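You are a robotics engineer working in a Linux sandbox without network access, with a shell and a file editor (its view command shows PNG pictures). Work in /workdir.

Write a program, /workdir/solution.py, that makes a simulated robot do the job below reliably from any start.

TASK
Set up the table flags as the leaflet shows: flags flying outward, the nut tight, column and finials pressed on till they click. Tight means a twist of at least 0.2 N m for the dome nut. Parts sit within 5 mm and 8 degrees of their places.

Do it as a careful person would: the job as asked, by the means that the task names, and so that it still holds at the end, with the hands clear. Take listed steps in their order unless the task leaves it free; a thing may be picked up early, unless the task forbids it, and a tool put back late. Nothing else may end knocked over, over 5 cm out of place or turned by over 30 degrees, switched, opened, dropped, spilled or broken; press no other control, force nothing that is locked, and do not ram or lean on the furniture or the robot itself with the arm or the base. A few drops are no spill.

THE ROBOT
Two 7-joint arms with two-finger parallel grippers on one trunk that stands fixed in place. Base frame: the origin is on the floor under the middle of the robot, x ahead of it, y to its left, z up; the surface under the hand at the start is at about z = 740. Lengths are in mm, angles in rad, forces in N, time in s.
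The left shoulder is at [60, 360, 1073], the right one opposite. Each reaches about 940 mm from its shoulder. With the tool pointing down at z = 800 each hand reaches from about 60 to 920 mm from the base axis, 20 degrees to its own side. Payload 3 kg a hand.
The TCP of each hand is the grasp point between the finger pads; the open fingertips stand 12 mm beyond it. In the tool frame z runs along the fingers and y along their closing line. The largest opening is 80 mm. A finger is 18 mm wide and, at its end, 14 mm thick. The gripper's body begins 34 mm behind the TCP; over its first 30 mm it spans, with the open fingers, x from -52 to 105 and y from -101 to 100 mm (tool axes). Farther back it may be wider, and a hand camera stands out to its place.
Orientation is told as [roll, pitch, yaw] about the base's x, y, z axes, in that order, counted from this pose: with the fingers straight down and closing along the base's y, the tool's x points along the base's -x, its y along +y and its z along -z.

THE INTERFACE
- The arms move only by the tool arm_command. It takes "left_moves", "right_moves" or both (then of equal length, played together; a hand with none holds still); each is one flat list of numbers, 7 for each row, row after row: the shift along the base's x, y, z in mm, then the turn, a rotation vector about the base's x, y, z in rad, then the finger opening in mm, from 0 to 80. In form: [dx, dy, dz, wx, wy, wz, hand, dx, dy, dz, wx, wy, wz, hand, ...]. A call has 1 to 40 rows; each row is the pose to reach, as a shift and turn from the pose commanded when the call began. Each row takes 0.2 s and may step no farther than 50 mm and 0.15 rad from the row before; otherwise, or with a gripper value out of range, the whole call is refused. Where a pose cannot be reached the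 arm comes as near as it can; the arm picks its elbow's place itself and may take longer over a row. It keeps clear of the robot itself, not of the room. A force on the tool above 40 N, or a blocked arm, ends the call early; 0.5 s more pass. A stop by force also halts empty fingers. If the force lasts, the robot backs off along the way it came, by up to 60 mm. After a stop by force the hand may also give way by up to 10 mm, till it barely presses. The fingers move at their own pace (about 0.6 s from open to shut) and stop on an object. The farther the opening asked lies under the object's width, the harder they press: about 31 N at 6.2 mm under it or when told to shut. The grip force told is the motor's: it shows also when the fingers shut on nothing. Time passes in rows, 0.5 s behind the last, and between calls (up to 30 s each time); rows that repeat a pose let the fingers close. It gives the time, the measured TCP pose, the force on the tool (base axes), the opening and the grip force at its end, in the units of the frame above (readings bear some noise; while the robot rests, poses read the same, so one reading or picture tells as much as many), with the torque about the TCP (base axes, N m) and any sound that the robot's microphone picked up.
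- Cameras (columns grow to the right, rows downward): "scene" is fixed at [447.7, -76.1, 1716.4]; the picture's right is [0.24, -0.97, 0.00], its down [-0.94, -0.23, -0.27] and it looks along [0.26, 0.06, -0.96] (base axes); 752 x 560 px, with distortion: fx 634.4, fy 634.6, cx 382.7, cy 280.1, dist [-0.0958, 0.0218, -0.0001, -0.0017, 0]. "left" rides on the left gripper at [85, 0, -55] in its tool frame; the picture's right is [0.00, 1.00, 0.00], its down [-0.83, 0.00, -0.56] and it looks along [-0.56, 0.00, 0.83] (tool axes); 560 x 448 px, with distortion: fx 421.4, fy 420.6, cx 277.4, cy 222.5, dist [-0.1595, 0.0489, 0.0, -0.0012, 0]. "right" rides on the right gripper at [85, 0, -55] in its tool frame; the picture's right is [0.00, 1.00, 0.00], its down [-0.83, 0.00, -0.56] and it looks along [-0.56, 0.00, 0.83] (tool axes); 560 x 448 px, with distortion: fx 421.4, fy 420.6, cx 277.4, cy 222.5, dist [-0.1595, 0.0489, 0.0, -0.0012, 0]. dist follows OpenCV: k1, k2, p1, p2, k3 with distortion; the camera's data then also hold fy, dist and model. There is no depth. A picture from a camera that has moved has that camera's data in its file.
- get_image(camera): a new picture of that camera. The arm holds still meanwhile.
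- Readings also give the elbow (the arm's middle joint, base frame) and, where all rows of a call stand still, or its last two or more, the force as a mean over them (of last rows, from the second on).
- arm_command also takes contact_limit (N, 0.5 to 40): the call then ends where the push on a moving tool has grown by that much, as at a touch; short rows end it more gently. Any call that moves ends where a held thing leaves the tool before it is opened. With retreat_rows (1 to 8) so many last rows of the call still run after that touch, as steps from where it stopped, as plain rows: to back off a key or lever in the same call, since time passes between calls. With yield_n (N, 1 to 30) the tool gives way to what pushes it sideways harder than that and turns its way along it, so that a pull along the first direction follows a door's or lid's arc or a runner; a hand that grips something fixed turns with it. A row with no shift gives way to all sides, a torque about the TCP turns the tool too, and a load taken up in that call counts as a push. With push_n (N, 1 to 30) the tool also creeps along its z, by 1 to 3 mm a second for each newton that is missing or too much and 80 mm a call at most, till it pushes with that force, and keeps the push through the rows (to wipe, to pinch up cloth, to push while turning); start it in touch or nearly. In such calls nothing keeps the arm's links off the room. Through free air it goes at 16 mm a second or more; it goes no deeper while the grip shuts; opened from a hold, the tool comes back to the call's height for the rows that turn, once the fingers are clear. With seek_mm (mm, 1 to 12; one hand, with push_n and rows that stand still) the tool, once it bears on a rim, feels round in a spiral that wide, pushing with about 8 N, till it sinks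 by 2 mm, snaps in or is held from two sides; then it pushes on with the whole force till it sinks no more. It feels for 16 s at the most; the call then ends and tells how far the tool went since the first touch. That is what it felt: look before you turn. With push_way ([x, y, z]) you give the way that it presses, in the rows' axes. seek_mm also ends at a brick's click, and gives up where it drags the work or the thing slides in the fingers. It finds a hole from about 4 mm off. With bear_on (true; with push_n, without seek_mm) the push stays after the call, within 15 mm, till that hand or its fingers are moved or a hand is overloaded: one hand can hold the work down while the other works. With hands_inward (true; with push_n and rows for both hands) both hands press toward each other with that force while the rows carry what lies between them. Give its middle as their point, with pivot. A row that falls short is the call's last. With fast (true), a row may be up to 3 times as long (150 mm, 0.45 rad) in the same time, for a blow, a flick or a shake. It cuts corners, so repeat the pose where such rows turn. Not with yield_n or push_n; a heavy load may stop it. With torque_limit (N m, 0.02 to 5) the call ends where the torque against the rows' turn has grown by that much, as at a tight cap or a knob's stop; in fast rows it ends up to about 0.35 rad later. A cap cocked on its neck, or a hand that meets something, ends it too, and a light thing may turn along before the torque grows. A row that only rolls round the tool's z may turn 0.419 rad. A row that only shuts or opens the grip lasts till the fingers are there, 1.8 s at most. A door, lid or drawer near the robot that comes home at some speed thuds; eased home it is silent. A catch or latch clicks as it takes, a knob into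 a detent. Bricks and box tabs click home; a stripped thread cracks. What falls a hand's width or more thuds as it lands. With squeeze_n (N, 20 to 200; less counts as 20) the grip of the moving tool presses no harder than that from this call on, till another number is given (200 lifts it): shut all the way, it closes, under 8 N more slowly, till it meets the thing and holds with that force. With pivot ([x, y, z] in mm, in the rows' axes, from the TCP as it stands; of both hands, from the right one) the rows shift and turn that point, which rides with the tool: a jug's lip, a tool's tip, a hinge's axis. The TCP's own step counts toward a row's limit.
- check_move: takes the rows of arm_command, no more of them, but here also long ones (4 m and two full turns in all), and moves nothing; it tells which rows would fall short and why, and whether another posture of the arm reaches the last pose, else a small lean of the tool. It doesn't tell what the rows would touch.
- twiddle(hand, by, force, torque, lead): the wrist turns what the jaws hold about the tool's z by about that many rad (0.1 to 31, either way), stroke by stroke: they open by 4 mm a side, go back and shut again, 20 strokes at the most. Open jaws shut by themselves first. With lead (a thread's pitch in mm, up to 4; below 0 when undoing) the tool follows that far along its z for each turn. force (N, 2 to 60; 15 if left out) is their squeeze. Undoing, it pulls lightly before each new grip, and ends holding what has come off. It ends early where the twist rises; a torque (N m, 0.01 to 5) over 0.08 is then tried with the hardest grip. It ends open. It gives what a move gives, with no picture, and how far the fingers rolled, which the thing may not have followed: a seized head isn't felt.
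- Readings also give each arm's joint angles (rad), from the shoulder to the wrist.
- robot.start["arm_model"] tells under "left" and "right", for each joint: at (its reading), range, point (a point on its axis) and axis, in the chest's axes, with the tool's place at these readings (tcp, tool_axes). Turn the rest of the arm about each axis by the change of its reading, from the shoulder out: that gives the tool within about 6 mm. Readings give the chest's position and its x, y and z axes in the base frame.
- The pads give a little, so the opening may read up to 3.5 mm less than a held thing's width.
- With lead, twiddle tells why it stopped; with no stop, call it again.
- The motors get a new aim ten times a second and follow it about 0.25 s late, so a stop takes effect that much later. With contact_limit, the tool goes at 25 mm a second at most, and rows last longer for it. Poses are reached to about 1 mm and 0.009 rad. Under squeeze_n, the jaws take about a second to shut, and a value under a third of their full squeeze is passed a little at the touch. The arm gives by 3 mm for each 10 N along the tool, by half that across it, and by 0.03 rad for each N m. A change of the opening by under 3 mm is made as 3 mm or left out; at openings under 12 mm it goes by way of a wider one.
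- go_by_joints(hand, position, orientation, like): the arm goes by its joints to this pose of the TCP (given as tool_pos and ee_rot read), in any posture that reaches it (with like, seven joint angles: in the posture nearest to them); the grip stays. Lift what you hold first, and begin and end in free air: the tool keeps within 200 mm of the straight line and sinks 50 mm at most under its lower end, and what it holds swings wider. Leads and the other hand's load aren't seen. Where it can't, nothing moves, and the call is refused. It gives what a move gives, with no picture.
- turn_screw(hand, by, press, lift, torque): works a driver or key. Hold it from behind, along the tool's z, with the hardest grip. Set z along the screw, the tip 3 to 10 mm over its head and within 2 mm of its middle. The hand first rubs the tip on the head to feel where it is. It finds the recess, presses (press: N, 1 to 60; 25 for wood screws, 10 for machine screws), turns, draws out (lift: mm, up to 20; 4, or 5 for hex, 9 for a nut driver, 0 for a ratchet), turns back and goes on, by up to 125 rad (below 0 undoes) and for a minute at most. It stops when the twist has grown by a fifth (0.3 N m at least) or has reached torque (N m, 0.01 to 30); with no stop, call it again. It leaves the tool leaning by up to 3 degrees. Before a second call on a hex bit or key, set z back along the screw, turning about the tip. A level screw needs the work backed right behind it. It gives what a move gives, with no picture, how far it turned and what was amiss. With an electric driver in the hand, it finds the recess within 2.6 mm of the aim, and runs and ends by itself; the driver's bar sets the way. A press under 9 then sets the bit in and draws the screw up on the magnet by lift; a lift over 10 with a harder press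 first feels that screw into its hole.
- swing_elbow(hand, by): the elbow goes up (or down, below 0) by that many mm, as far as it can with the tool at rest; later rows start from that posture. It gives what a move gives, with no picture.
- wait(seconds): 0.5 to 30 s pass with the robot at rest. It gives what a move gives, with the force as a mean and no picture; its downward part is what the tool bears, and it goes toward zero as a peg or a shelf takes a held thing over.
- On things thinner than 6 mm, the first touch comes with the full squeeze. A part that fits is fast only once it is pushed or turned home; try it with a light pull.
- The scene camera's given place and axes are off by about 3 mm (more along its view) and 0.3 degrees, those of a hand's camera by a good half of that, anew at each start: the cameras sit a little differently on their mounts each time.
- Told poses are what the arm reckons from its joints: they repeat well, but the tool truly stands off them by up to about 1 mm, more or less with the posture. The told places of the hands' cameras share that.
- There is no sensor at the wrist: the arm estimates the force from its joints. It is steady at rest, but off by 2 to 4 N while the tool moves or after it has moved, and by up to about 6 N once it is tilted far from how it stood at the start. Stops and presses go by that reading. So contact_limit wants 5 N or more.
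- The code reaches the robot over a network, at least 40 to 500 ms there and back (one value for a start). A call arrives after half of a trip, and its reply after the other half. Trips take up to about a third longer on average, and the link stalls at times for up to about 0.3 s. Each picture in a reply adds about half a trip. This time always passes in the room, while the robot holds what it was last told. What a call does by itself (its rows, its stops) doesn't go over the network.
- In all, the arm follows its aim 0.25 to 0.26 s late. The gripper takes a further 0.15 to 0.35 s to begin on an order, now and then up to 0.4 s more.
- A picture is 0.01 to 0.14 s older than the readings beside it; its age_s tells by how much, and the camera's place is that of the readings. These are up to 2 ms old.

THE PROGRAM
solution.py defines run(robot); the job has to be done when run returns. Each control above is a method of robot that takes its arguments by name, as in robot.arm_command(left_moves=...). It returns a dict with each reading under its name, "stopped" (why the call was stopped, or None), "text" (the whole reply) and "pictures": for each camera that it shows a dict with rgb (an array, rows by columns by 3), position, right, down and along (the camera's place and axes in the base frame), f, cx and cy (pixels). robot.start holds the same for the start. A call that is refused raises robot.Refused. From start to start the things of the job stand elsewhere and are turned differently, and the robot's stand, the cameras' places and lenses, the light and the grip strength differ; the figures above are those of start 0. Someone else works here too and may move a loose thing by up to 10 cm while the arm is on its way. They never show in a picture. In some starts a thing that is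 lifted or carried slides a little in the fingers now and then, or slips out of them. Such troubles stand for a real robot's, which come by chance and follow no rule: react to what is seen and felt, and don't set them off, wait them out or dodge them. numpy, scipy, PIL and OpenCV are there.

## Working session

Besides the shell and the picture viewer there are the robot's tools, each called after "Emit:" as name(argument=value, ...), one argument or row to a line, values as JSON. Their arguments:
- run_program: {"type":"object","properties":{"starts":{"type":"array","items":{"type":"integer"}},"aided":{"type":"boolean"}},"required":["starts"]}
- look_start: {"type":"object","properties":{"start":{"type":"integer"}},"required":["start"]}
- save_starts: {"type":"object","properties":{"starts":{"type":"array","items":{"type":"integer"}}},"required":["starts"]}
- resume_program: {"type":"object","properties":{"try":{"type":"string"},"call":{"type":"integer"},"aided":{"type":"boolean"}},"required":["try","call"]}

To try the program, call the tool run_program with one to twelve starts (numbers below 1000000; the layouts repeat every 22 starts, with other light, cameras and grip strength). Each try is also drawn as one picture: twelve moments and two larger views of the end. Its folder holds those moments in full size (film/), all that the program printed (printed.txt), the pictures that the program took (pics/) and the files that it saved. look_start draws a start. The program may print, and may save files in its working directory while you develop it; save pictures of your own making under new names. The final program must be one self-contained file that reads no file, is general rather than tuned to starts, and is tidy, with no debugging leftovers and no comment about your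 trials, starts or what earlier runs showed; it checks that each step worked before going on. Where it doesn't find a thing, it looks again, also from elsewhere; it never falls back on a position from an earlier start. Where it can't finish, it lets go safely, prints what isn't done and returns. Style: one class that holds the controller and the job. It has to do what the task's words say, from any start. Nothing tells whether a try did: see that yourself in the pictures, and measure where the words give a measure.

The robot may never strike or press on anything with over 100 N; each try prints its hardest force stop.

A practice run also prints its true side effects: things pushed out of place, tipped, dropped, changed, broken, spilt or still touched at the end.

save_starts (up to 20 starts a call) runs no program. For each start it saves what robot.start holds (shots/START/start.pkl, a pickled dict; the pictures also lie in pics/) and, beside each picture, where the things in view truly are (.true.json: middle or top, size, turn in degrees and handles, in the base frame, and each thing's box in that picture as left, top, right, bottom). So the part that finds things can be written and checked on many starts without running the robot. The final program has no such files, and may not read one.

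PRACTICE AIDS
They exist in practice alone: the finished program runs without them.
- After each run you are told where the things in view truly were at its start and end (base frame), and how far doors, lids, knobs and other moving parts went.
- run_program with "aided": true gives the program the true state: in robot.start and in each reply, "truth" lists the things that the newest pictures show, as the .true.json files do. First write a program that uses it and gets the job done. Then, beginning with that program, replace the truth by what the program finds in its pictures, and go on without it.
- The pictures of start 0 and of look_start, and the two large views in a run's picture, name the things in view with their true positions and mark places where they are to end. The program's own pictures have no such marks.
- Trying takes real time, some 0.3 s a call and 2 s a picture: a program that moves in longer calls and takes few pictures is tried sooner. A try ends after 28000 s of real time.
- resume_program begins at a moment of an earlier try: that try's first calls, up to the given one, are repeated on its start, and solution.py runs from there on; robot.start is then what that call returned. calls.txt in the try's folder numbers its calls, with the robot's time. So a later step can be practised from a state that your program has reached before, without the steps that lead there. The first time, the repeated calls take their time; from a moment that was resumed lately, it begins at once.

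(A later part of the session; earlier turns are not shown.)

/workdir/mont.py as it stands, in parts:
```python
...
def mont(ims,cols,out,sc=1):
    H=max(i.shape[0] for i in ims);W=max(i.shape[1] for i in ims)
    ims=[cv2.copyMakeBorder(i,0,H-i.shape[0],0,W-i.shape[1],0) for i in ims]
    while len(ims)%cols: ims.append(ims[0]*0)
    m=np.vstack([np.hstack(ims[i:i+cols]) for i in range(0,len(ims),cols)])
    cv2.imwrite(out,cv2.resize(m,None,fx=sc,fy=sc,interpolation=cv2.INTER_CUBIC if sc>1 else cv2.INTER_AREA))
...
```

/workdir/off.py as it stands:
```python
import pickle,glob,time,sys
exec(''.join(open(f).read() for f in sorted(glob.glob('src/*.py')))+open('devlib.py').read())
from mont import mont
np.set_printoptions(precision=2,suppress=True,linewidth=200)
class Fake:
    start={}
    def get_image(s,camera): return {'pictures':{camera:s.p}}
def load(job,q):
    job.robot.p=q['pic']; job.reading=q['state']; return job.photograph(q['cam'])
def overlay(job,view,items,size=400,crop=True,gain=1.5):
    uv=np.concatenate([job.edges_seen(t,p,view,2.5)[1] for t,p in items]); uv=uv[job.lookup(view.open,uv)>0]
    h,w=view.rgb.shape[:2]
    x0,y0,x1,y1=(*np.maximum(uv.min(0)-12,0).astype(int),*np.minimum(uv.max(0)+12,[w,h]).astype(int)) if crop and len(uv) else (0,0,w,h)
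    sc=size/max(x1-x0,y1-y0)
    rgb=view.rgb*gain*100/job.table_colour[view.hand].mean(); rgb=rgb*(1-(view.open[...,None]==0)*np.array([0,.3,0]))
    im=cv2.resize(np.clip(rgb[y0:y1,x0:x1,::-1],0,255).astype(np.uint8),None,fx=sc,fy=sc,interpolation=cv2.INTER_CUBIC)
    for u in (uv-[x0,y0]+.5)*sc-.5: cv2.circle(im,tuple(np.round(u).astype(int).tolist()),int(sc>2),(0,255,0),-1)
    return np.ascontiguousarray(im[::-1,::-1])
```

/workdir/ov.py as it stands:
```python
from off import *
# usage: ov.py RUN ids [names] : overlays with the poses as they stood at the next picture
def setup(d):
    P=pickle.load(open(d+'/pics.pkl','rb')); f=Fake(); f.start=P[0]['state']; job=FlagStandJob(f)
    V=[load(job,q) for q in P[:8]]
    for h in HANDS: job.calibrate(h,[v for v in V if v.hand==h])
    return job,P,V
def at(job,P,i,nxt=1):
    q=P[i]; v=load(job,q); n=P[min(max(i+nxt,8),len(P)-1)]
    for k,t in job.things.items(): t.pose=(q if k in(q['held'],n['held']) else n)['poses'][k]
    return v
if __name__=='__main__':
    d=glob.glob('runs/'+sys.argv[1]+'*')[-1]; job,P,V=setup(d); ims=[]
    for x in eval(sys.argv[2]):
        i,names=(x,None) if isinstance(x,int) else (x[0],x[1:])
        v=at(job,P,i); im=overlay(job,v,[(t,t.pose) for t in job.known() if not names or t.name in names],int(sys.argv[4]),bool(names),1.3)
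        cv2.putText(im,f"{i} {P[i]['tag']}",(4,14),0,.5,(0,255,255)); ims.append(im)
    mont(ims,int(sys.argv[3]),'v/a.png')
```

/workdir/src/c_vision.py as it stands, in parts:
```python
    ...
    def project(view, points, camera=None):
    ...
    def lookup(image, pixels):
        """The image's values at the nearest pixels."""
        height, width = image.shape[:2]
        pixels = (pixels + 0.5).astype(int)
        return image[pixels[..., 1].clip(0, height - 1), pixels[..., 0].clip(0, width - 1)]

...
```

Emit:
run_program(
  starts=[3,5,7,8,9,11,12,14,17,18,20,21],
  aided=true,
)

```text
start 3: the program ran to its end; ended at 742 s after 388 calls; force stops 0; side effects: none; picture: runs/024_start3/film.png
truly, at the start (base frame, mm): flag stand base middle [818.0, 112.0, 756.0], turned -21.0 degrees; two socket yoke middle [913.0, 305.0, 760.0], turned -103.0 degrees; flag pole middle [822.0, 359.0, 847.0], turned -57.0 degrees; blue flag middle [748.0, 374.0, 789.0], turned 123.0 degrees; flag pole middle [782.0, -36.0, 847.0], turned -81.0 degrees; red flag middle [736.0, -91.0, 789.0], turned -81.0 degrees; welcome sign middle [711.0, 344.0, 770.0], turned -57.0 degrees; square column middle [621.0, 205.0, 773.0], turned -58.0 degrees; dome nut middle [610.0, 88.0, 750.0], turned 108.0 degrees; spear finial middle [675.0, 188.0, 755.0], turned -56.0 degrees; spear finial middle [614.0, 161.0, 755.0], turned -168.0 degrees; flag holder middle [755.0, 372.0, 763.0], turned -57.0 degrees
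truly, at the end (base frame, mm): flag stand base middle [710.0, 102.0, 756.0], turned -121.0 degrees; two socket yoke middle [720.0, 96.0, 824.0], turned -121.0 degrees; flag pole middle [754.0, 152.0, 902.0], turned -46.0 degrees; blue flag middle [786.0, 205.0, 930.0], turned 58.0 degrees; flag pole middle [687.0, 39.0, 902.0], turned -90.0 degrees; red flag middle [656.0, -15.0, 930.0], turned -120.0 degrees; welcome sign middle [681.0, 119.0, 776.0], turned -121.0 degrees; square column middle [721.0, 96.0, 791.0], turned -31.0 degrees; dome nut middle [721.0, 96.0, 825.0], turned 172.0 degrees; spear finial middle [765.0, 171.0, 998.0], turned 10.0 degrees; spear finial middle [676.0, 20.0, 998.0], turned 109.0 degrees

start 5: the program ran to its end; ended at 956 s after 564 calls; force stops 0; side effects: flag sign is still touched; picture: runs/024_start5/film.png
truly, at the start (base frame, mm): flag stand base middle [776.0, -31.0, 756.0], turned -180.0 degrees; two socket yoke middle [590.0, 121.0, 760.0], turned 112.0 degrees; flag pole middle [798.0, 145.0, 847.0], turned -87.0 degrees; blue flag middle [741.0, 194.0, 789.0], turned 93.0 degrees; flag pole middle [797.0, -208.0, 847.0], turned -77.0 degrees; red flag middle [755.0, -267.0, 789.0], turned -77.0 degrees; welcome sign middle [694.0, 187.0, 770.0], turned -87.0 degrees; square column middle [893.0, 91.0, 773.0], turned 139.0 degrees; dome nut middle [603.0, -136.0, 750.0], turned 81.0 degrees; spear finial middle [899.0, 149.0, 755.0], turned 69.0 degrees; spear finial middle [541.0, -108.0, 755.0], turned 7.0 degrees; flag holder middle [759.0, -261.0, 763.0], turned -77.0 degrees; flag holder middle [746.0, 190.0, 763.0], turned -87.0 degrees; grooved post middle [775.0, 481.0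, 834.0], turned -90.0 degrees; thumb nut middle [655.0, 480.0, 748.0], turned -180.0 degrees; grooved post middle [775.0, 546.0, 834.0], turned -90.0 degrees
truly, at the end (base frame, mm): flag stand base middle [691.0, -53.0, 756.0], turned -76.0 degrees; two socket yoke middle [703.0, -51.0, 824.0], turned 107.0 degrees; flag pole middle [684.0, 12.0, 902.0], turned -73.0 degrees; blue flag middle [622.0, 44.0, 754.0], turned 100.0 degrees; flag pole middle [722.0, -113.0, 902.0], turned -74.0 degrees; red flag middle [739.0, -174.0, 930.0], turned -74.0 degrees; welcome sign middle [658.0, -57.0, 792.0], turned -76.0 degrees; square column middle [703.0, -51.0, 791.0], turned 14.0 degrees; dome nut middle [703.0, -51.0, 825.0], turned 141.0 degrees; spear finial middle [678.0, 33.0, 998.0], turned -148.0 degrees; spear finial middle [728.0, -134.0, 998.0], turned 70.0 degrees; flag holder middle [759.0, -262.0, 763.0], turned -77.0 degrees; flag holder middle [746.0, 192.0, 763.0], turned -87.0 degrees; leaflet middle [1045.0, -53.0, 873.0], turned -83.0 degrees
the sign does not go in
FAILED Mishap('the sign does not go in')

start 7: the program ran to its end; ended at 453 s after 174 calls; force stops 0; side effects: none; picture: runs/024_start7/film.png
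truly, at the start (base frame, mm): flag stand base middle [727.0, 16.0, 756.0], turned -90.0 degrees; two socket yoke middle [587.0, 58.0, 760.0], turned -30.0 degrees; flag pole middle [769.0, 209.0, 847.0], turned -97.0 degrees; blue flag middle [721.0, 267.0, 789.0], turned 83.0 degrees; flag pole middle [823.0, -144.0, 847.0], turned -73.0 degrees; red flag middle [785.0, -205.0, 789.0], turned -73.0 degrees; welcome sign middle [674.0, 268.0, 770.0], turned -97.0 degrees; square column middle [669.0, 379.0, 773.0], turned 56.0 degrees; dome nut middle [825.0, 45.0, 750.0], turned 99.0 degrees; spear finial middle [584.0, 151.0, 755.0], turned 6.0 degrees; spear finial middle [634.0, -254.0, 755.0], turned -140.0 degrees; flag holder middle [725.0, 262.0, 763.0], turned -97.0 degrees; flag holder middle [788.0, -199.0, 763.0], turned -73.0 degrees; grooved post middle [775.0, 581.0, 834.0], turned -90.0 degrees; thumb nut middle [655.0, 580.0, 748.0], turned 180.0 degrees
truly, at the end (base frame, mm): flag stand base middle [711.0, 12.0, 756.0], turned -90.0 degrees; two socket yoke middle [723.0, 12.0, 824.0], turned -91.0 degrees; flag pole middle [769.0, 209.0, 847.0], turned -97.0 degrees; blue flag middle [721.0, 267.0, 789.0], turned 83.0 degrees; flag pole middle [823.0, -144.0, 847.0], turned -73.0 degrees; red flag middle [785.0, -205.0, 789.0], turned -73.0 degrees; welcome sign middle [674.0, 268.0, 770.0], turned -97.0 degrees; square column middle [723.0, 12.0, 791.0], turned 1.0 degrees; dome nut middle [562.0, 265.0, 753.0], turned -101.0 degrees; spear finial middle [584.0, 151.0, 755.0], turned 6.0 degrees; spear finial middle [634.0, -254.0, 755.0], turned -140.0 degrees; flag holder middle [725.0, 262.0, 763.0], turned -97.0 degrees; thumb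 nut middle [655.0, 580.0, 748.0], turned 180.0 degrees; grooved post middle [775.0, 581.0, 834.0], turned -90.0 degrees; thumb nut middle [655.0, 645.0, 748.0], turned 180.0 degrees; peg holder middle [775.0, 615.0, 760.0], turned -90.0 degrees
the nut slipped out of the fingers
the nut is not where it was
the nut is not where it was
FAILED Mishap('the nut is not where it was')

start 8: the program ran to its end; ended at 166 s after 57 calls; force stops 0; side effects: none; picture: runs/024_start8/film.png
truly, at the start (base frame, mm): flag stand base middle [739.0, -9.0, 756.0], turned 163.0 degrees; two socket yoke middle [599.0, 182.0, 760.0], turned -13.0 degrees; flag pole middle [801.0, 168.0, 847.0], turned -102.0 degrees; blue flag middle [758.0, 230.0, 789.0], turned 78.0 degrees; flag pole middle [706.0, -183.0, 847.0], turned -52.0 degrees; red flag middle [692.0, -254.0, 789.0], turned -52.0 degrees; welcome sign middle [711.0, 235.0, 770.0], turned -102.0 degrees; square column middle [826.0, 105.0, 773.0], turned 125.0 degrees; dome nut middle [540.0, 7.0, 750.0], turned 148.0 degrees; spear finial middle [570.0, 121.0, 755.0], turned 75.0 degrees; spear finial middle [644.0, -118.0, 755.0], turned 49.0 degrees; flag holder middle [693.0, -247.0, 763.0], turned -52.0 degrees; flag holder middle [762.0, 224.0, 763.0], turned -102.0 degrees; grooved post middle [775.0, 531.0, 834.0], turned -90.0 degrees; thumb nut middle [655.0, 530.0, 748.0], turned 180.0 degrees
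truly, at the end (base frame, mm): flag stand base middle [739.0, -9.0, 756.0], turned 163.0 degrees; two socket yoke middle [599.0, 182.0, 760.0], turned -13.0 degrees; flag pole middle [801.0, 168.0, 847.0], turned -102.0 degrees; blue flag middle [758.0, 230.0, 789.0], turned 78.0 degrees; flag pole middle [706.0, -183.0, 847.0], turned -52.0 degrees; red flag middle [692.0, -254.0, 789.0], turned -52.0 degrees; welcome sign middle [711.0, 235.0, 770.0], turned -102.0 degrees; square column middle [579.0, -91.0, 750.0], turned 60.0 degrees; dome nut middle [540.0, 7.0, 750.0], turned 148.0 degrees; spear finial middle [570.0, 121.0, 755.0], turned 75.0 degrees; spear finial middle [644.0, -118.0, 755.0], turned 49.0 degrees; flag holder middle [693.0, -247.0, 763.0], turned -52.0 degrees; leaflet middle [1030.0, -64.0, 873.0], turned -88.0 degrees
the column slipped out of the fingers
FAILED Mishap('the column is not to be seen')

start 9: the program ran to its end; ended at 170 s after 58 calls; force stops 0; side effects: none; picture: runs/024_start9/film.png
truly, at the start (base frame, mm): flag stand base middle [815.0, -4.0, 756.0], turned -172.0 degrees; two socket yoke middle [676.0, -46.0, 760.0], turned 96.0 degrees; flag pole middle [806.0, 156.0, 847.0], turned -84.0 degrees; blue flag middle [747.0, 202.0, 789.0], turned 96.0 degrees; flag pole middle [796.0, -177.0, 847.0], turned -65.0 degrees; red flag middle [767.0, -243.0, 789.0], turned -65.0 degrees; welcome sign middle [701.0, 193.0, 770.0], turned -84.0 degrees; square column middle [614.0, -119.0, 773.0], turned -94.0 degrees; dome nut middle [599.0, -59.0, 750.0], turned 8.0 degrees; spear finial middle [639.0, 51.0, 755.0], turned 141.0 degrees; spear finial middle [646.0, -234.0, 755.0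], turned -101.0 degrees; flag holder middle [753.0, 198.0, 763.0], turned -84.0 degrees; grooved post middle [825.0, 531.0, 834.0], turned -90.0 degrees
truly, at the end (base frame, mm): flag stand base middle [815.0, -4.0, 756.0], turned -172.0 degrees; two socket yoke middle [126.0, 121.0, 55.0], turned 133.0 degrees; flag pole middle [806.0, 156.0, 847.0], turned -84.0 degrees; blue flag middle [747.0, 202.0, 789.0], turned 96.0 degrees; flag pole middle [796.0, -177.0, 847.0], turned -65.0 degrees; red flag middle [767.0, -243.0, 789.0], turned -65.0 degrees; welcome sign middle [701.0, 193.0, 770.0], turned -84.0 degrees; square column middle [614.0, -119.0, 773.0], turned -94.0 degrees; dome nut middle [599.0, -59.0, 750.0], turned 8.0 degrees; spear finial middle [639.0, 51.0, 755.0], turned 141.0 degrees; spear finial middle [646.0, -234.0, 755.0], turned -101.0 degrees; flag holder middle [770.0, -237.0, 763.0], turned -65.0 degrees; leaflet middle [1093.0, -80.0, 873.0], turned -97.0 degrees
the yoke does not stand where it was put
FAILED Mishap('the yoke is not to be seen')

start 11: the program ran to its end; ended at 767 s after 375 calls; force stops 0; side effects: none; picture: runs/024_start11/film.png
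truly, at the start (base frame, mm): flag stand base middle [738.0, 18.0, 756.0], turned -90.0 degrees; two socket yoke middle [575.0, 101.0, 760.0], turned 92.0 degrees; flag pole middle [736.0, 233.0, 847.0], turned -77.0 degrees; blue flag middle [671.0, 272.0, 789.0], turned 103.0 degrees; flag pole middle [814.0, -127.0, 847.0], turned -90.0 degrees; red flag middle [760.0, -174.0, 789.0], turned -90.0 degrees; welcome sign middle [627.0, 257.0, 770.0], turned -77.0 degrees; square column middle [555.0, 199.0, 773.0], turned -69.0 degrees; dome nut middle [646.0, 94.0, 750.0], turned -90.0 degrees; spear finial middle [576.0, -78.0, 755.0], turned 176.0 degrees; spear finial middle [823.0, 86.0, 755.0], turned 102.0 degrees; flag holder middle [677.0, 268.0, 763.0], turned -77.0 degrees; grooved post middle [775.0, 581.0, 834.0], turned -90.0 degrees; flag holder middle [765.0, -170.0, 763.0], turned -90.0 degrees
truly, at the end (base frame, mm): flag stand base middle [730.0, 48.0, 756.0], turned -91.0 degrees; two socket yoke middle [742.0, 48.0, 824.0], turned 89.0 degrees; flag pole middle [744.0, 113.0, 902.0], turned -75.0 degrees; blue flag middle [744.0, 176.0, 930.0], turned 90.0 degrees; flag pole middle [740.0, -18.0, 902.0], turned -107.0 degrees; red flag middle [740.0, -80.0, 930.0], turned -91.0 degrees; welcome sign middle [696.0, 50.0, 776.0], turned -91.0 degrees; square column middle [742.0, 48.0, 791.0], turned -1.0 degrees; dome nut middle [742.0, 48.0, 825.0], turned 177.0 degrees; spear finial middle [740.0, -39.0, 998.0], turned -141.0 degrees; spear finial middle [744.0, 135.0, 998.0], turned -136.0 degrees

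start 12: the program ran to its end; ended at 780 s after 394 calls; force stops 0; side effects: flag tip0 is still touched; picture: runs/024_start12/film.png
truly, at the start (base frame, mm): flag stand base middle [767.0, -35.0, 756.0], turned 30.0 degrees; two socket yoke middle [592.0, -105.0, 760.0], turned 160.0 degrees; flag pole middle [802.0, 128.0, 847.0], turned -99.0 degrees; blue flag middle [757.0, 189.0, 789.0], turned 81.0 degrees; flag pole middle [802.0, -226.0, 847.0], turned -73.0 degrees; red flag middle [764.0, -288.0, 789.0], turned -73.0 degrees; welcome sign middle [710.0, 192.0, 770.0], turned -99.0 degrees; square column middle [615.0, 111.0, 773.0], turned -152.0 degrees; dome nut middle [833.0, -155.0, 750.0], turned 101.0 degrees; spear finial middle [643.0, 15.0, 755.0], turned 178.0 degrees; spear finial middle [655.0, -186.0, 755.0], turned 15.0 degrees; flag holder middle [767.0, -282.0, 763.0], turned -73.0 degrees; flag holder middle [761.0, 183.0, 763.0], turned -99.0 degrees; thumb nut middle [655.0, 480.0, 748.0], turned 180.0 degrees; grooved post middle [775.0, 481.0, 834.0], turned -90.0 degrees
truly, at the end (base frame, mm): flag stand base middle [710.0, -88.0, 756.0], turned -82.0 degrees; two socket yoke middle [722.0, -86.0, 824.0], turned -82.0 degrees; flag pole middle [714.0, -21.0, 902.0], turned -81.0 degrees; blue flag middle [699.0, 40.0, 930.0], turned 105.0 degrees; flag pole middle [731.0, -151.0, 902.0], turned -84.0 degrees; red flag middle [747.0, -212.0, 930.0], turned -75.0 degrees; square column middle [722.0, -86.0, 791.0], turned -172.0 degrees; dome nut middle [722.0, -86.0, 825.0], turned 32.0 degrees; spear finial middle [748.0, 27.0, 1019.0], turned 148.0 degrees; spear finial middle [655.0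, -186.0, 755.0], turned 15.0 degrees; flag holder middle [761.0, 184.0, 763.0], turned -99.0 degrees; leaflet middle [1023.0, 49.0, 873.0], turned -80.0 degrees; flag holder middle [768.0, -282.0, 763.0], turned -73.0 degrees
the hand touched something on its way to the left finial
the left pole is not where it was
FAILED Mishap('the left pole is not where it was')

start 14: the program ran to its end; ended at 956 s after 454 calls; force stops 0; side effects: none; picture: runs/024_start14/film.png
truly, at the start (base frame, mm): flag stand base middle [738.0, -10.0, 756.0], turned -90.0 degrees; two socket yoke middle [589.0, 23.0, 760.0], turned -80.0 degrees; flag pole middle [812.0, 155.0, 847.0], turned -111.0 degrees; blue flag middle [780.0, 224.0, 789.0], turned 69.0 degrees; flag pole middle [794.0, -195.0, 847.0], turned -94.0 degrees; red flag middle [736.0, -238.0, 789.0], turned -94.0 degrees; welcome sign middle [734.0, 236.0, 770.0], turned -111.0 degrees; square column middle [884.0, 10.0, 773.0], turned -92.0 degrees; dome nut middle [596.0, -274.0, 750.0], turned -102.0 degrees; spear finial middle [666.0, 90.0, 755.0], turned -90.0 degrees; spear finial middle [819.0, 23.0, 755.0], turned -14.0 degrees; flag holder middle [742.0, -234.0, 763.0], turned -94.0 degrees; flag holder middle [783.0, 217.0, 763.0], turned -111.0 degrees
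truly, at the end (base frame, mm): flag stand base middle [710.0, -29.0, 756.0], turned -90.0 degrees; two socket yoke middle [722.0, -29.0, 824.0], turned -90.0 degrees; flag pole middle [722.0, 37.0, 902.0], turned -90.0 degrees; blue flag middle [722.0, 99.0, 930.0], turned 90.0 degrees; flag pole middle [722.0, -94.0, 902.0], turned -89.0 degrees; red flag middle [720.0, -157.0, 930.0], turned -92.0 degrees; welcome sign middle [676.0, -30.0, 776.0], turned -90.0 degrees; square column middle [722.0, -29.0, 791.0], turned 90.0 degrees; dome nut middle [722.0, -29.0, 825.0], turned -54.0 degrees; spear finial middle [722.0, 59.0, 998.0], turned -148.0 degrees; spear finial middle [722.0, -116.0, 998.0], turned 55.0 degrees
the column is not where it was
the yoke slipped out of the fingers

start 17: the program ran to its end; ended at 1081 s after 479 calls; force stops 0; side effects: flag sign is still touched; picture: runs/024_start17/film.png
truly, at the start (base frame, mm): flag stand base middle [735.0, -72.0, 756.0], turned 166.0 degrees; two socket yoke middle [551.0, 94.0, 760.0], turned -65.0 degrees; flag pole middle [814.0, 133.0, 847.0], turned -75.0 degrees; blue flag middle [748.0, 169.0, 789.0], turned 105.0 degrees; flag pole middle [836.0, -276.0, 847.0], turned -108.0 degrees; red flag middle [770.0, -304.0, 789.0], turned -108.0 degrees; welcome sign middle [704.0, 152.0, 770.0], turned -75.0 degrees; square column middle [762.0, 46.0, 773.0], turned -151.0 degrees; dome nut middle [555.0, -272.0, 750.0], turned -9.0 degrees; spear finial middle [841.0, 32.0, 755.0], turned 28.0 degrees; spear finial middle [578.0, -178.0, 755.0], turned 46.0 degrees; flag holder middle [754.0, 166.0, 763.0], turned -75.0 degrees; flag holder middle [776.0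, -301.0, 763.0], turned -108.0 degrees
truly, at the end (base frame, mm): flag stand base middle [692.0, -89.0, 756.0], turned -80.0 degrees; two socket yoke middle [704.0, -87.0, 824.0], turned -80.0 degrees; blue flag middle [678.0, 38.0, 930.0], turned 105.0 degrees; flag pole middle [715.0, -152.0, 902.0], turned -109.0 degrees; red flag middle [729.0, -213.0, 930.0], turned -76.0 degrees; welcome sign middle [659.0, -91.0, 793.0], turned -79.0 degrees; square column middle [704.0, -87.0, 791.0], turned -170.0 degrees; dome nut middle [704.0, -87.0, 825.0], turned 46.0 degrees; spear finial middle [689.0, -1.0, 998.0], turned -161.0 degrees; spear finial middle [719.0, -173.0, 998.0], turned 122.0 degrees; flag holder middle [776.0, -301.0, 763.0], turned -108.0 degrees; flag holder middle [754.0, 167.0, 763.0], turned -75.0 degrees; leaflet middle [1049.0, -15.0, 873.0], turned -97.0 degrees
the sign does not go in
FAILED Mishap('the sign does not go in')

start 18: the program ran to its end; ended at 734 s after 472 calls; force stops 0; side effects: flag blue is still touched; picture: runs/024_start18/film.png
truly, at the start (base frame, mm): flag stand base middle [730.0, 26.0, 756.0], turned -99.0 degrees; two socket yoke middle [592.0, 186.0, 760.0], turned 122.0 degrees; flag pole middle [806.0, 204.0, 847.0], turned -76.0 degrees; blue flag middle [740.0, 241.0, 789.0], turned 104.0 degrees; flag pole middle [763.0, -136.0, 847.0], turned -83.0 degrees; red flag middle [715.0, -189.0, 789.0], turned -83.0 degrees; welcome sign middle [696.0, 225.0, 770.0], turned -76.0 degrees; square column middle [597.0, -241.0, 773.0], turned -116.0 degrees; dome nut middle [583.0, 88.0, 750.0], turned -145.0 degrees; spear finial middle [885.0, 31.0, 755.0], turned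 134.0 degrees; spear finial middle [640.0, 73.0, 755.0], turned -20.0 degrees; flag holder middle [746.0, 238.0, 763.0], turned -76.0 degrees; flag holder middle [719.0, -184.0, 763.0], turned -83.0 degrees
truly, at the end (base frame, mm): flag stand base middle [721.0, 28.0, 756.0], turned -112.0 degrees; two socket yoke middle [733.0, 23.0, 824.0], turned -111.0 degrees; flag pole middle [756.0, 84.0, 902.0], turned -67.0 degrees; blue flag middle [793.0, 114.0, 999.0], turned 32.0 degrees; flag pole middle [709.0, -38.0, 902.0], turned -64.0 degrees; red flag middle [715.0, -189.0, 789.0], turned -83.0 degrees; welcome sign middle [696.0, 226.0, 770.0], turned -76.0 degrees; square column middle [733.0, 23.0, 791.0], turned -22.0 degrees; dome nut middle [733.0, 23.0, 825.0], turned -58.0 degrees; spear finial middle [549.0, 300.0, 755.0], turned -13.0 degrees; spear finial middle [640.0, 73.0, 755.0], turned -20.0 degrees; flag holder middle [746.0, 239.0, 763.0], turned -76.0 degrees; leaflet middle [1052.0, -33.0, 873.0], turned -85.0 degrees; flag holder middle [719.0, -184.0, 763.0], turned -83.0 degrees
the left flag does not go in
FAILED Mishap('the left flag does not go in')

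start 20: the program ran to its end; ended at 784 s after 440 calls; force stops 0; side effects: none; picture: runs/024_start20/film.png
truly, at the start (base frame, mm): flag stand base middle [723.0, -62.0, 756.0], turned 141.0 degrees; two socket yoke middle [560.0, 122.0, 760.0], turned -142.0 degrees; flag pole middle [759.0, 130.0, 847.0], turned -97.0 degrees; blue flag middle [712.0, 188.0, 789.0], turned 83.0 degrees; flag pole middle [856.0, -212.0, 847.0], turned -71.0 degrees; red flag middle [820.0, -275.0, 789.0], turned -71.0 degrees; welcome sign middle [664.0, 189.0, 770.0], turned -97.0 degrees; square column middle [591.0, -277.0, 773.0], turned 68.0 degrees; dome nut middle [545.0, -214.0, 750.0], turned 106.0 degrees; spear finial middle [897.0, -60.0, 755.0], turned 12.0 degrees; spear finial middle [553.0, 24.0, 755.0], turned 53.0 degrees; flag holder middle [716.0, 183.0, 763.0], turned -97.0 degrees; thumb nut middle [655.0, 480.0, 748.0], turned 180.0 degrees; grooved post middle [775.0, 481.0, 834.0], turned -90.0 degrees; flag holder middle [823.0, -269.0, 763.0], turned -71.0 degrees
truly, at the end (base frame, mm): flag stand base middle [689.0, -63.0, 756.0], turned -76.0 degrees; two socket yoke middle [701.0, -61.0, 824.0], turned -73.0 degrees; flag pole middle [682.0, 2.0, 902.0], turned -105.0 degrees; blue flag middle [663.0, 62.0, 930.0], turned 108.0 degrees; flag pole middle [720.0, -123.0, 902.0], turned -86.0 degrees; red flag middle [736.0, -184.0, 930.0], turned -75.0 degrees; welcome sign middle [657.0, -71.0, 776.0], turned -76.0 degrees; square column middle [701.0, -61.0, 791.0], turned 104.0 degrees; dome nut middle [701.0, -61.0, 825.0], turned 174.0 degrees; spear finial middle [726.0, -144.0, 998.0], turned 135.0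 degrees; spear finial middle [676.0, 23.0, 998.0], turned 38.0 degrees

start 21: the program ran to its end; ended at 824 s after 439 calls; force stops 0; side effects: none; picture: runs/024_start21/film.png
truly, at the start (base frame, mm): flag stand base middle [706.0, 55.0, 756.0], turned -91.0 degrees; two socket yoke middle [833.0, 133.0, 760.0], turned -60.0 degrees; flag pole middle [678.0, 209.0, 847.0], turned -117.0 degrees; blue flag middle [653.0, 280.0, 789.0], turned 63.0 degrees; flag pole middle [697.0, -149.0, 847.0], turned -99.0 degrees; red flag middle [636.0, -187.0, 789.0], turned -99.0 degrees; welcome sign middle [609.0, 297.0, 770.0], turned -117.0 degrees; square column middle [544.0, -29.0, 773.0], turned 99.0 degrees; dome nut middle [852.0, 20.0, 750.0], turned 118.0 degrees; spear finial middle [535.0, 98.0, 755.0], turned 161.0 degrees; spear finial middle [530.0, -104.0, 755.0], turned 26.0 degrees; flag holder middle [641.0, -183.0, 763.0], turned -99.0 degrees; flag holder middle [655.0, 273.0, 763.0], turned -117.0 degrees
truly, at the end (base frame, mm): flag stand base middle [691.0, 25.0, 756.0], turned -91.0 degrees; two socket yoke middle [703.0, 25.0, 824.0], turned -88.0 degrees; flag pole middle [701.0, 90.0, 902.0], turned -117.0 degrees; blue flag middle [699.0, 153.0, 930.0], turned 92.0 degrees; flag pole middle [705.0, -41.0, 902.0], turned -71.0 degrees; red flag middle [705.0, -103.0, 930.0], turned -90.0 degrees; welcome sign middle [657.0, 27.0, 776.0], turned -92.0 degrees; square column middle [703.0, 25.0, 791.0], turned 89.0 degrees; dome nut middle [703.0, 25.0, 825.0], turned 143.0 degrees; spear finial middle [700.0, 112.0, 998.0], turned 140.0 degrees; spear finial middle [705.0, -63.0, 998.0], turned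 69.0 degrees; flag holder middle [655.0, 273.0, 763.0], turned -117.0 degrees
```

```bash
cd /workdir; for s in 7 8 9 14; do echo == $s; grep -n -B7 -A4 "left the tool\|thud" runs/024_start$s/log.txt | cut -c1-260 | head -40; done; echo; tail -22 runs/024_start9/log.txt | head -8 | cut -c1-200
```

```text
== 7
44-    [43 p12 t135] refresh(nut, [rec]) -> True  nut s=0.41 err [-0.1 -0.6 -0. ] -0.1
45-    [43 p12 t135] feel(left, [817.6  46.7 774.9]/-17, 10, 4) -> False  [0.7, -0.1, 1.7] 0.16 41.4 0.0 [818.1  46.9 775.2]
46-    [45 p13 t137] refresh(nut, [rec,rec]) -> True  nut s=0.40 err [-0.  -0.6  0. ] -0.3
47-    [45 p13 t137] feel(left, [823.4  44.9 755.8]/-17, 10, 4) -> False  [0.3, 1.0, -0.1] 0.16 41.4 0.2 [823.4  44.7 755.6]
48-    [46 p13 t139] set_fingers(left, 0) -> None  [0.3, 0.8, 0.2] 0.17 25.1 28.6 [823.6  44.9 755.6]
49-    [47 p13 t141] feel(left, [823.6  44.9 767.6]/-17, 20, 3) -> False  [0.7, -0.3, -1.9] -0.06 25.1 29.4 [823.9  45.1 767.8]
50-[48 p13 t142] put_down(left, nut, [550. 270. 740.]/-15)
51:   ! 51 ['heard: thud', 'stopped in row 33 (left hand): the held thing left the tool; the commanded pose is now the measured one']
52-[51 p13 t160] survey()
53-[51 p13 t160] sweep()
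54-    [53 p13 t164] set_fingers(left, 80) -> None  [1.8, 0.0, 1.3] 0.04 79.8 0.0 [ 509.7  300.  1089.6]
55-    [56 p14 t169] set_fingers(left, 80) -> None  [1.4, 1.0, 1.5] 0.38 79.8 0.1 [ 510.2   70.7 1090. ]
== 8
29-    [27 p9 t94] refresh(column, [rec]) -> True  column s=0.45 err [ 0.  -0.5  0. ] -0.5
30-    [27 p9 t94] feel(left, [820.6  98.2 826.2]/-131, 10, 4) -> False  [1.6, -1.1, 1.6] -0.05 36.4 0.0 [820.9  99.4 826.4]
31-    [29 p10 t96] refresh(column, [rec,rec]) -> True  column s=0.46 err [ 0.1 -0.5  0. ] -0.5
32-    [29 p10 t96] feel(left, [824.1 102.1 806.8]/-131, 10, 4) -> False  [0.8, -0.9, 2.1] -0.15 36.4 0.1 [824.3 102.2 806. ]
33-    [30 p10 t98] set_fingers(left, 0) -> None  [0.7, -1.0, 2.3] -0.14 8.9 24.5 [824.3 102.1 806.1]
34-    [31 p10 t100] feel(left, [824.3 102.1 818.1]/-130, 20, 3) -> False  [0.2, -1.0, 0.6] -0.22 8.9 24.7 [824.1 102.3 818.1]
35-[32 p10 t102] put_down(left, column, [550. -75. 740.]/-45)
36:   ! 35 ['stopped in row 7 (left hand): the held thing left the tool; the commanded pose is now the measured one']
37-[35 p10 t113] survey()
38-[35 p10 t113] sweep()
39-    [37 p10 t118] set_fingers(left, 80) -> None  [0.9, -1.3, 1.4] 0.02 79.6 0.0 [ 510.5  299.8 1090.2]
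40-    [40 p11 t123] set_fingers(left, 80) -> None  [0.6, -0.5, 1.1] -0.05 79.6 0.1 [ 510.2   69.9 1090. ]
== 9
31-    [26 p10 t93] refresh(yoke, [rec,rec]) -> True  yoke s=0.72 err [0.6 1.  0.3] -0.4
32-    [26 p10 t93] feel(right, [676.6 -45.  753.5]/-84, 10, 4) -> False  [1.4, -0.4, -0.5] -0.18 35.6 0.0 [676.5 -45.2 753.3]
33-    [27 p10 t95] set_fingers(right, 0) -> None  [0.1, -0.9, 0.4] -0.2 19.7 22.2 [676.4 -45.3 753. ]
34-    [28 p10 t96] feel(right, [676.4 -45.3 765. ]/-85, 20, 3) -> False  [1.7, 0.7, -1.7] -0.19 19.7 21.9 [676.8 -45.3 765.3]
35-[29 p10 t98] put_down(right, yoke, [550. 120. 740.]/90)
36-    [32 p10 t106] feel(right, [550.  119.7 751.5]/-90, 10, 1.50) -> False  [1.2, 0.2, 1.1] -0.03 19.7 21.6 [550.2 120.  752.8]
37-[33 p10 t108] let_go(right, 36, [550.1 119.9 797.8]/-90)
38:   ! 34 ['heard: thud']
39-    [33 p10 t108] set_fingers(right, 36) -> None  [0.6, 0.5, 0.0] -0.13 35.7 0.0 [549.7 119.9 751.6]
40-    [36 p11 t112] refresh(yoke, [rec]) -> False 
41-[36 p11 t112] survey()
42-[36 p11 t112] sweep()
== 14
123-    [141 p32 t373] refresh(yoke, [rec]) -> True  yoke s=0.79 err [ 1.  -0.3  0.3] 0.1
124-    [141 p32 t373] feel(right, [590.   22.7 773.5]/-80, 10, 4) -> False  [0.0, -0.9, 0.2] 0.0 35.5 0.2 [590.1  23.4 772.9]
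125-    [143 p33 t375] refresh(yoke, [rec,rec]) -> True  yoke s=0.75 err [ 0.8 -0.6  0.3] 0.1
126-    [143 p33 t375] feel(right, [589.8  22.4 753.5]/-80, 10, 4) -> False  [1.3, -0.2, 0.2] -0.1 35.5 0.1 [589.5  21.8 753.8]
127-    [144 p33 t377] set_fingers(right, 0) -> None  [1.1, -0.6, -0.1] -0.1 19.6 26.8 [589.6  21.7 753.7]
128-    [145 p33 t378] feel(right, [589.6  21.7 765.7]/-80, 20, 3) -> False  [0.4, 0.8, -2.4] -0.06 19.6 27.1 [589.5  21.8 766.1]
129-[146 p33 t380] insert(right, yoke, [ 0. -0.  0.]/180)
130:   ! 147 ['stopped in row 6 (right hand): the held thing left the tool; the commanded pose is now the measured one']
131-[147 p33 t381] survey()
132-[147 p33 t381] sweep()
133-    [150 p33 t390] set_fingers(left, 80) -> None  [1.3, 0.5, 0.3] 0.19 80.0 0.1 [ 510.3  299.8 1089.8]
134-    [153 p34 t394] set_fingers(left, 80) -> None  [1.9, 0.4, 2.4] 0.15 80.0 0.2 [ 509.6   69.4 1089.9]

                                 ~^^^^^^^^^^^^^^^
  File "solution.py", line 1010, in put_down
    raise Mishap(f"the {thing.name} does not stand where it was put")
<run_path>.Mishap: the yoke does not stand where it was put

During handling of the above exception, another exception occurred:

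Traceback (most recent call last):
```

```bash
cd /workdir && grep -v locate runs/024_start9/log.txt | cut -c1-220 | head -30; grep -h "^   !" runs/024_*/log.txt | sed 's/[-0-9.]\+/N/g' | cut -c1-200 | sort | uniq -c | sort -rn | head -30
```

```text
[0 p0 t0] survey()
[0 p0 t0] sweep()
    [2 p0 t5] set_fingers(left, 80) -> None  [2.9, -0.1, 3.4] 0.2 80.0 0.1 [ 509.6  300.4 1089.9]
    [4 p1 t8] set_fingers(left, 80) -> None  [1.8, -1.7, 2.2] 0.08 80.0 0.1 [ 510.    69.9 1090.2]
    [7 p2 t19] set_fingers(left, 80) -> None  [1.9, 1.0, -0.3] 0.15 80.0 0.1 [ 790.5   70.2 1089.6]
    [9 p3 t22] set_fingers(left, 80) -> None  [1.7, -1.5, 1.1] 0.31 80.0 0.2 [ 790.2  270.  1089.9]
    [13 p4 t36] set_fingers(right, 80) -> None  [0.7, 0.4, 0.1] -0.17 80.0 0.1 [ 509.8 -299.9 1089.6]
    [15 p5 t39] set_fingers(right, 80) -> None  [1.3, -0.1, -0.1] -0.08 80.0 0.0 [ 510.   -70.4 1090.8]
    [18 p6 t50] set_fingers(right, 80) -> None  [1.7, 0.2, -0.4] -0.13 80.0 0.1 [ 790.5  -70.9 1090.3]
    [20 p7 t53] set_fingers(right, 80) -> None  [1.9, 0.8, -0.3] -0.29 80.0 0.1 [ 789.7 -269.8 1090.3]
    [21 p8 t53] choose_site() -> [690.  -58.6 740. ]/-75 4.5s
[21 p8 t53] set_aside(yoke)
[21 p8 t53] pick(yoke, plan(right,2.3,tilt 0))
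    [21 p8 t53] set_fingers(right, 36) -> None  [1.8, 1.0, -0.2] -0.27 35.6 0.0 [ 789.8 -269.9 1090.1]
    [24 p9 t90] refresh(yoke, [rec]) -> True  yoke s=0.75 err [0.5 1.1 0.3] -0.4
    [24 p9 t90] feel(right, [676.5 -44.9 773.5]/-84, 10, 4) -> False  [0.9, 0.9, 0.3] -0.01 35.6 0.0 [676.1 -45.2 774.6]
    [26 p10 t93] refresh(yoke, [rec,rec]) -> True  yoke s=0.72 err [0.6 1.  0.3] -0.4
    [26 p10 t93] feel(right, [676.6 -45.  753.5]/-84, 10, 4) -> False  [1.4, -0.4, -0.5] -0.18 35.6 0.0 [676.5 -45.2 753.3]
    [27 p10 t95] set_fingers(right, 0) -> None  [0.1, -0.9, 0.4] -0.2 19.7 22.2 [676.4 -45.3 753. ]
    [28 p10 t96] feel(right, [676.4 -45.3 765. ]/-85, 20, 3) -> False  [1.7, 0.7, -1.7] -0.19 19.7 21.9 [676.8 -45.3 765.3]
[29 p10 t98] put_down(right, yoke, [550. 120. 740.]/90)
    [32 p10 t106] feel(right, [550.  119.7 751.5]/-90, 10, 1.50) -> False  [1.2, 0.2, 1.1] -0.03 19.7 21.6 [550.2 120.  752.8]
[33 p10 t108] let_go(right, 36, [550.1 119.9 797.8]/-90)
   ! 34 ['heard: thud']
    [33 p10 t108] set_fingers(right, 36) -> None  [0.6, 0.5, 0.0] -0.13 35.7 0.0 [549.7 119.9 751.6]
    [36 p11 t112] refresh(yoke, [rec]) -> False 
[36 p11 t112] survey()
[36 p11 t112] sweep()
    [38 p11 t120] set_fingers(left, 80) -> None  [1.4, 1.0, 0.0] 0.13 80.0 0.0 [ 509.9  300.5 1090.2]
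    [40 p12 t123] set_fingers(left, 80) -> None  [2.8, -0.7, 2.6] 0.09 80.0 0.1 [ 510.2   69.8 1090.2]
     57    ! N ["stopped in row N (left hand): the force on the tool changed by as much as was asked; the commanded pose now lies on the row's line, as far along as the tool got"]
     24    ! N ['heard: snap']
     15    ! N ['stopped in row N (right hand): the torque grew by the amount asked; the commanded pose is now the measured one']
     14    ! N ["stopped in row N (right hand): the force on the tool changed by as much as was asked; the commanded pose now lies on the row's line, as far along as the tool got"]
     12    ! N ['stopped in row N (left hand): the torque grew by the amount asked; the commanded pose is now the measured one']
      1    ! N ['stopped in row N (right hand): the held thing left the tool; the commanded pose is now the measured one']
      1    ! N ['stopped in row N (left hand): the held thing left the tool; the commanded pose is now the measured one']
      1    ! N ['heard: thud']
      1    ! N ['heard: thud', 'stopped in row N (left hand): the held thing left the tool; the commanded pose is now the measured one']
```

```bash
cd /workdir && export OMP_NUM_THREADS=1 OPENBLAS_NUM_THREADS=1; cat > t14.py <<'E'
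from ov import *
# rectified table maps from survey views
ims=[]
for d in sorted(glob.glob('runs/024_*')):
    job,P,V=setup(d)
    xs=np.arange(700,420,-2.); ys=np.arange(480,-520,-2.); G=np.stack(np.meshgrid(xs,ys,[740.],indexing='ij'),-1)[:,:,0]
    acc=0;cnt=0
    for v in V[:2]+V[4:6]:
        px=job.project(v,G); o=job.lookup(v.open,px)[...,None]; acc=acc+o*job.lookup(v.rgb*100/job.table_colour[v.hand],px); cnt=cnt+o
    im=np.ascontiguousarray(np.clip(acc/np.maximum(cnt,1)*1.4,0,255).astype(np.uint8)[...,::-1])
    for x in (500,550): cv2.line(im,(0,(700-x)//2),(20,(700-x)//2),(0,255,0))
    for y in (-400,0,400): cv2.line(im,((480-y)//2,0),((480-y)//2,10),(0,255,0))
    cv2.putText(im,d[-7:],(30,130),0,.5,(0,255,255)); ims.append(im)
mont(ims,3,'v/a.png')
E
python3 t14.py
```

```text
(no output)
```

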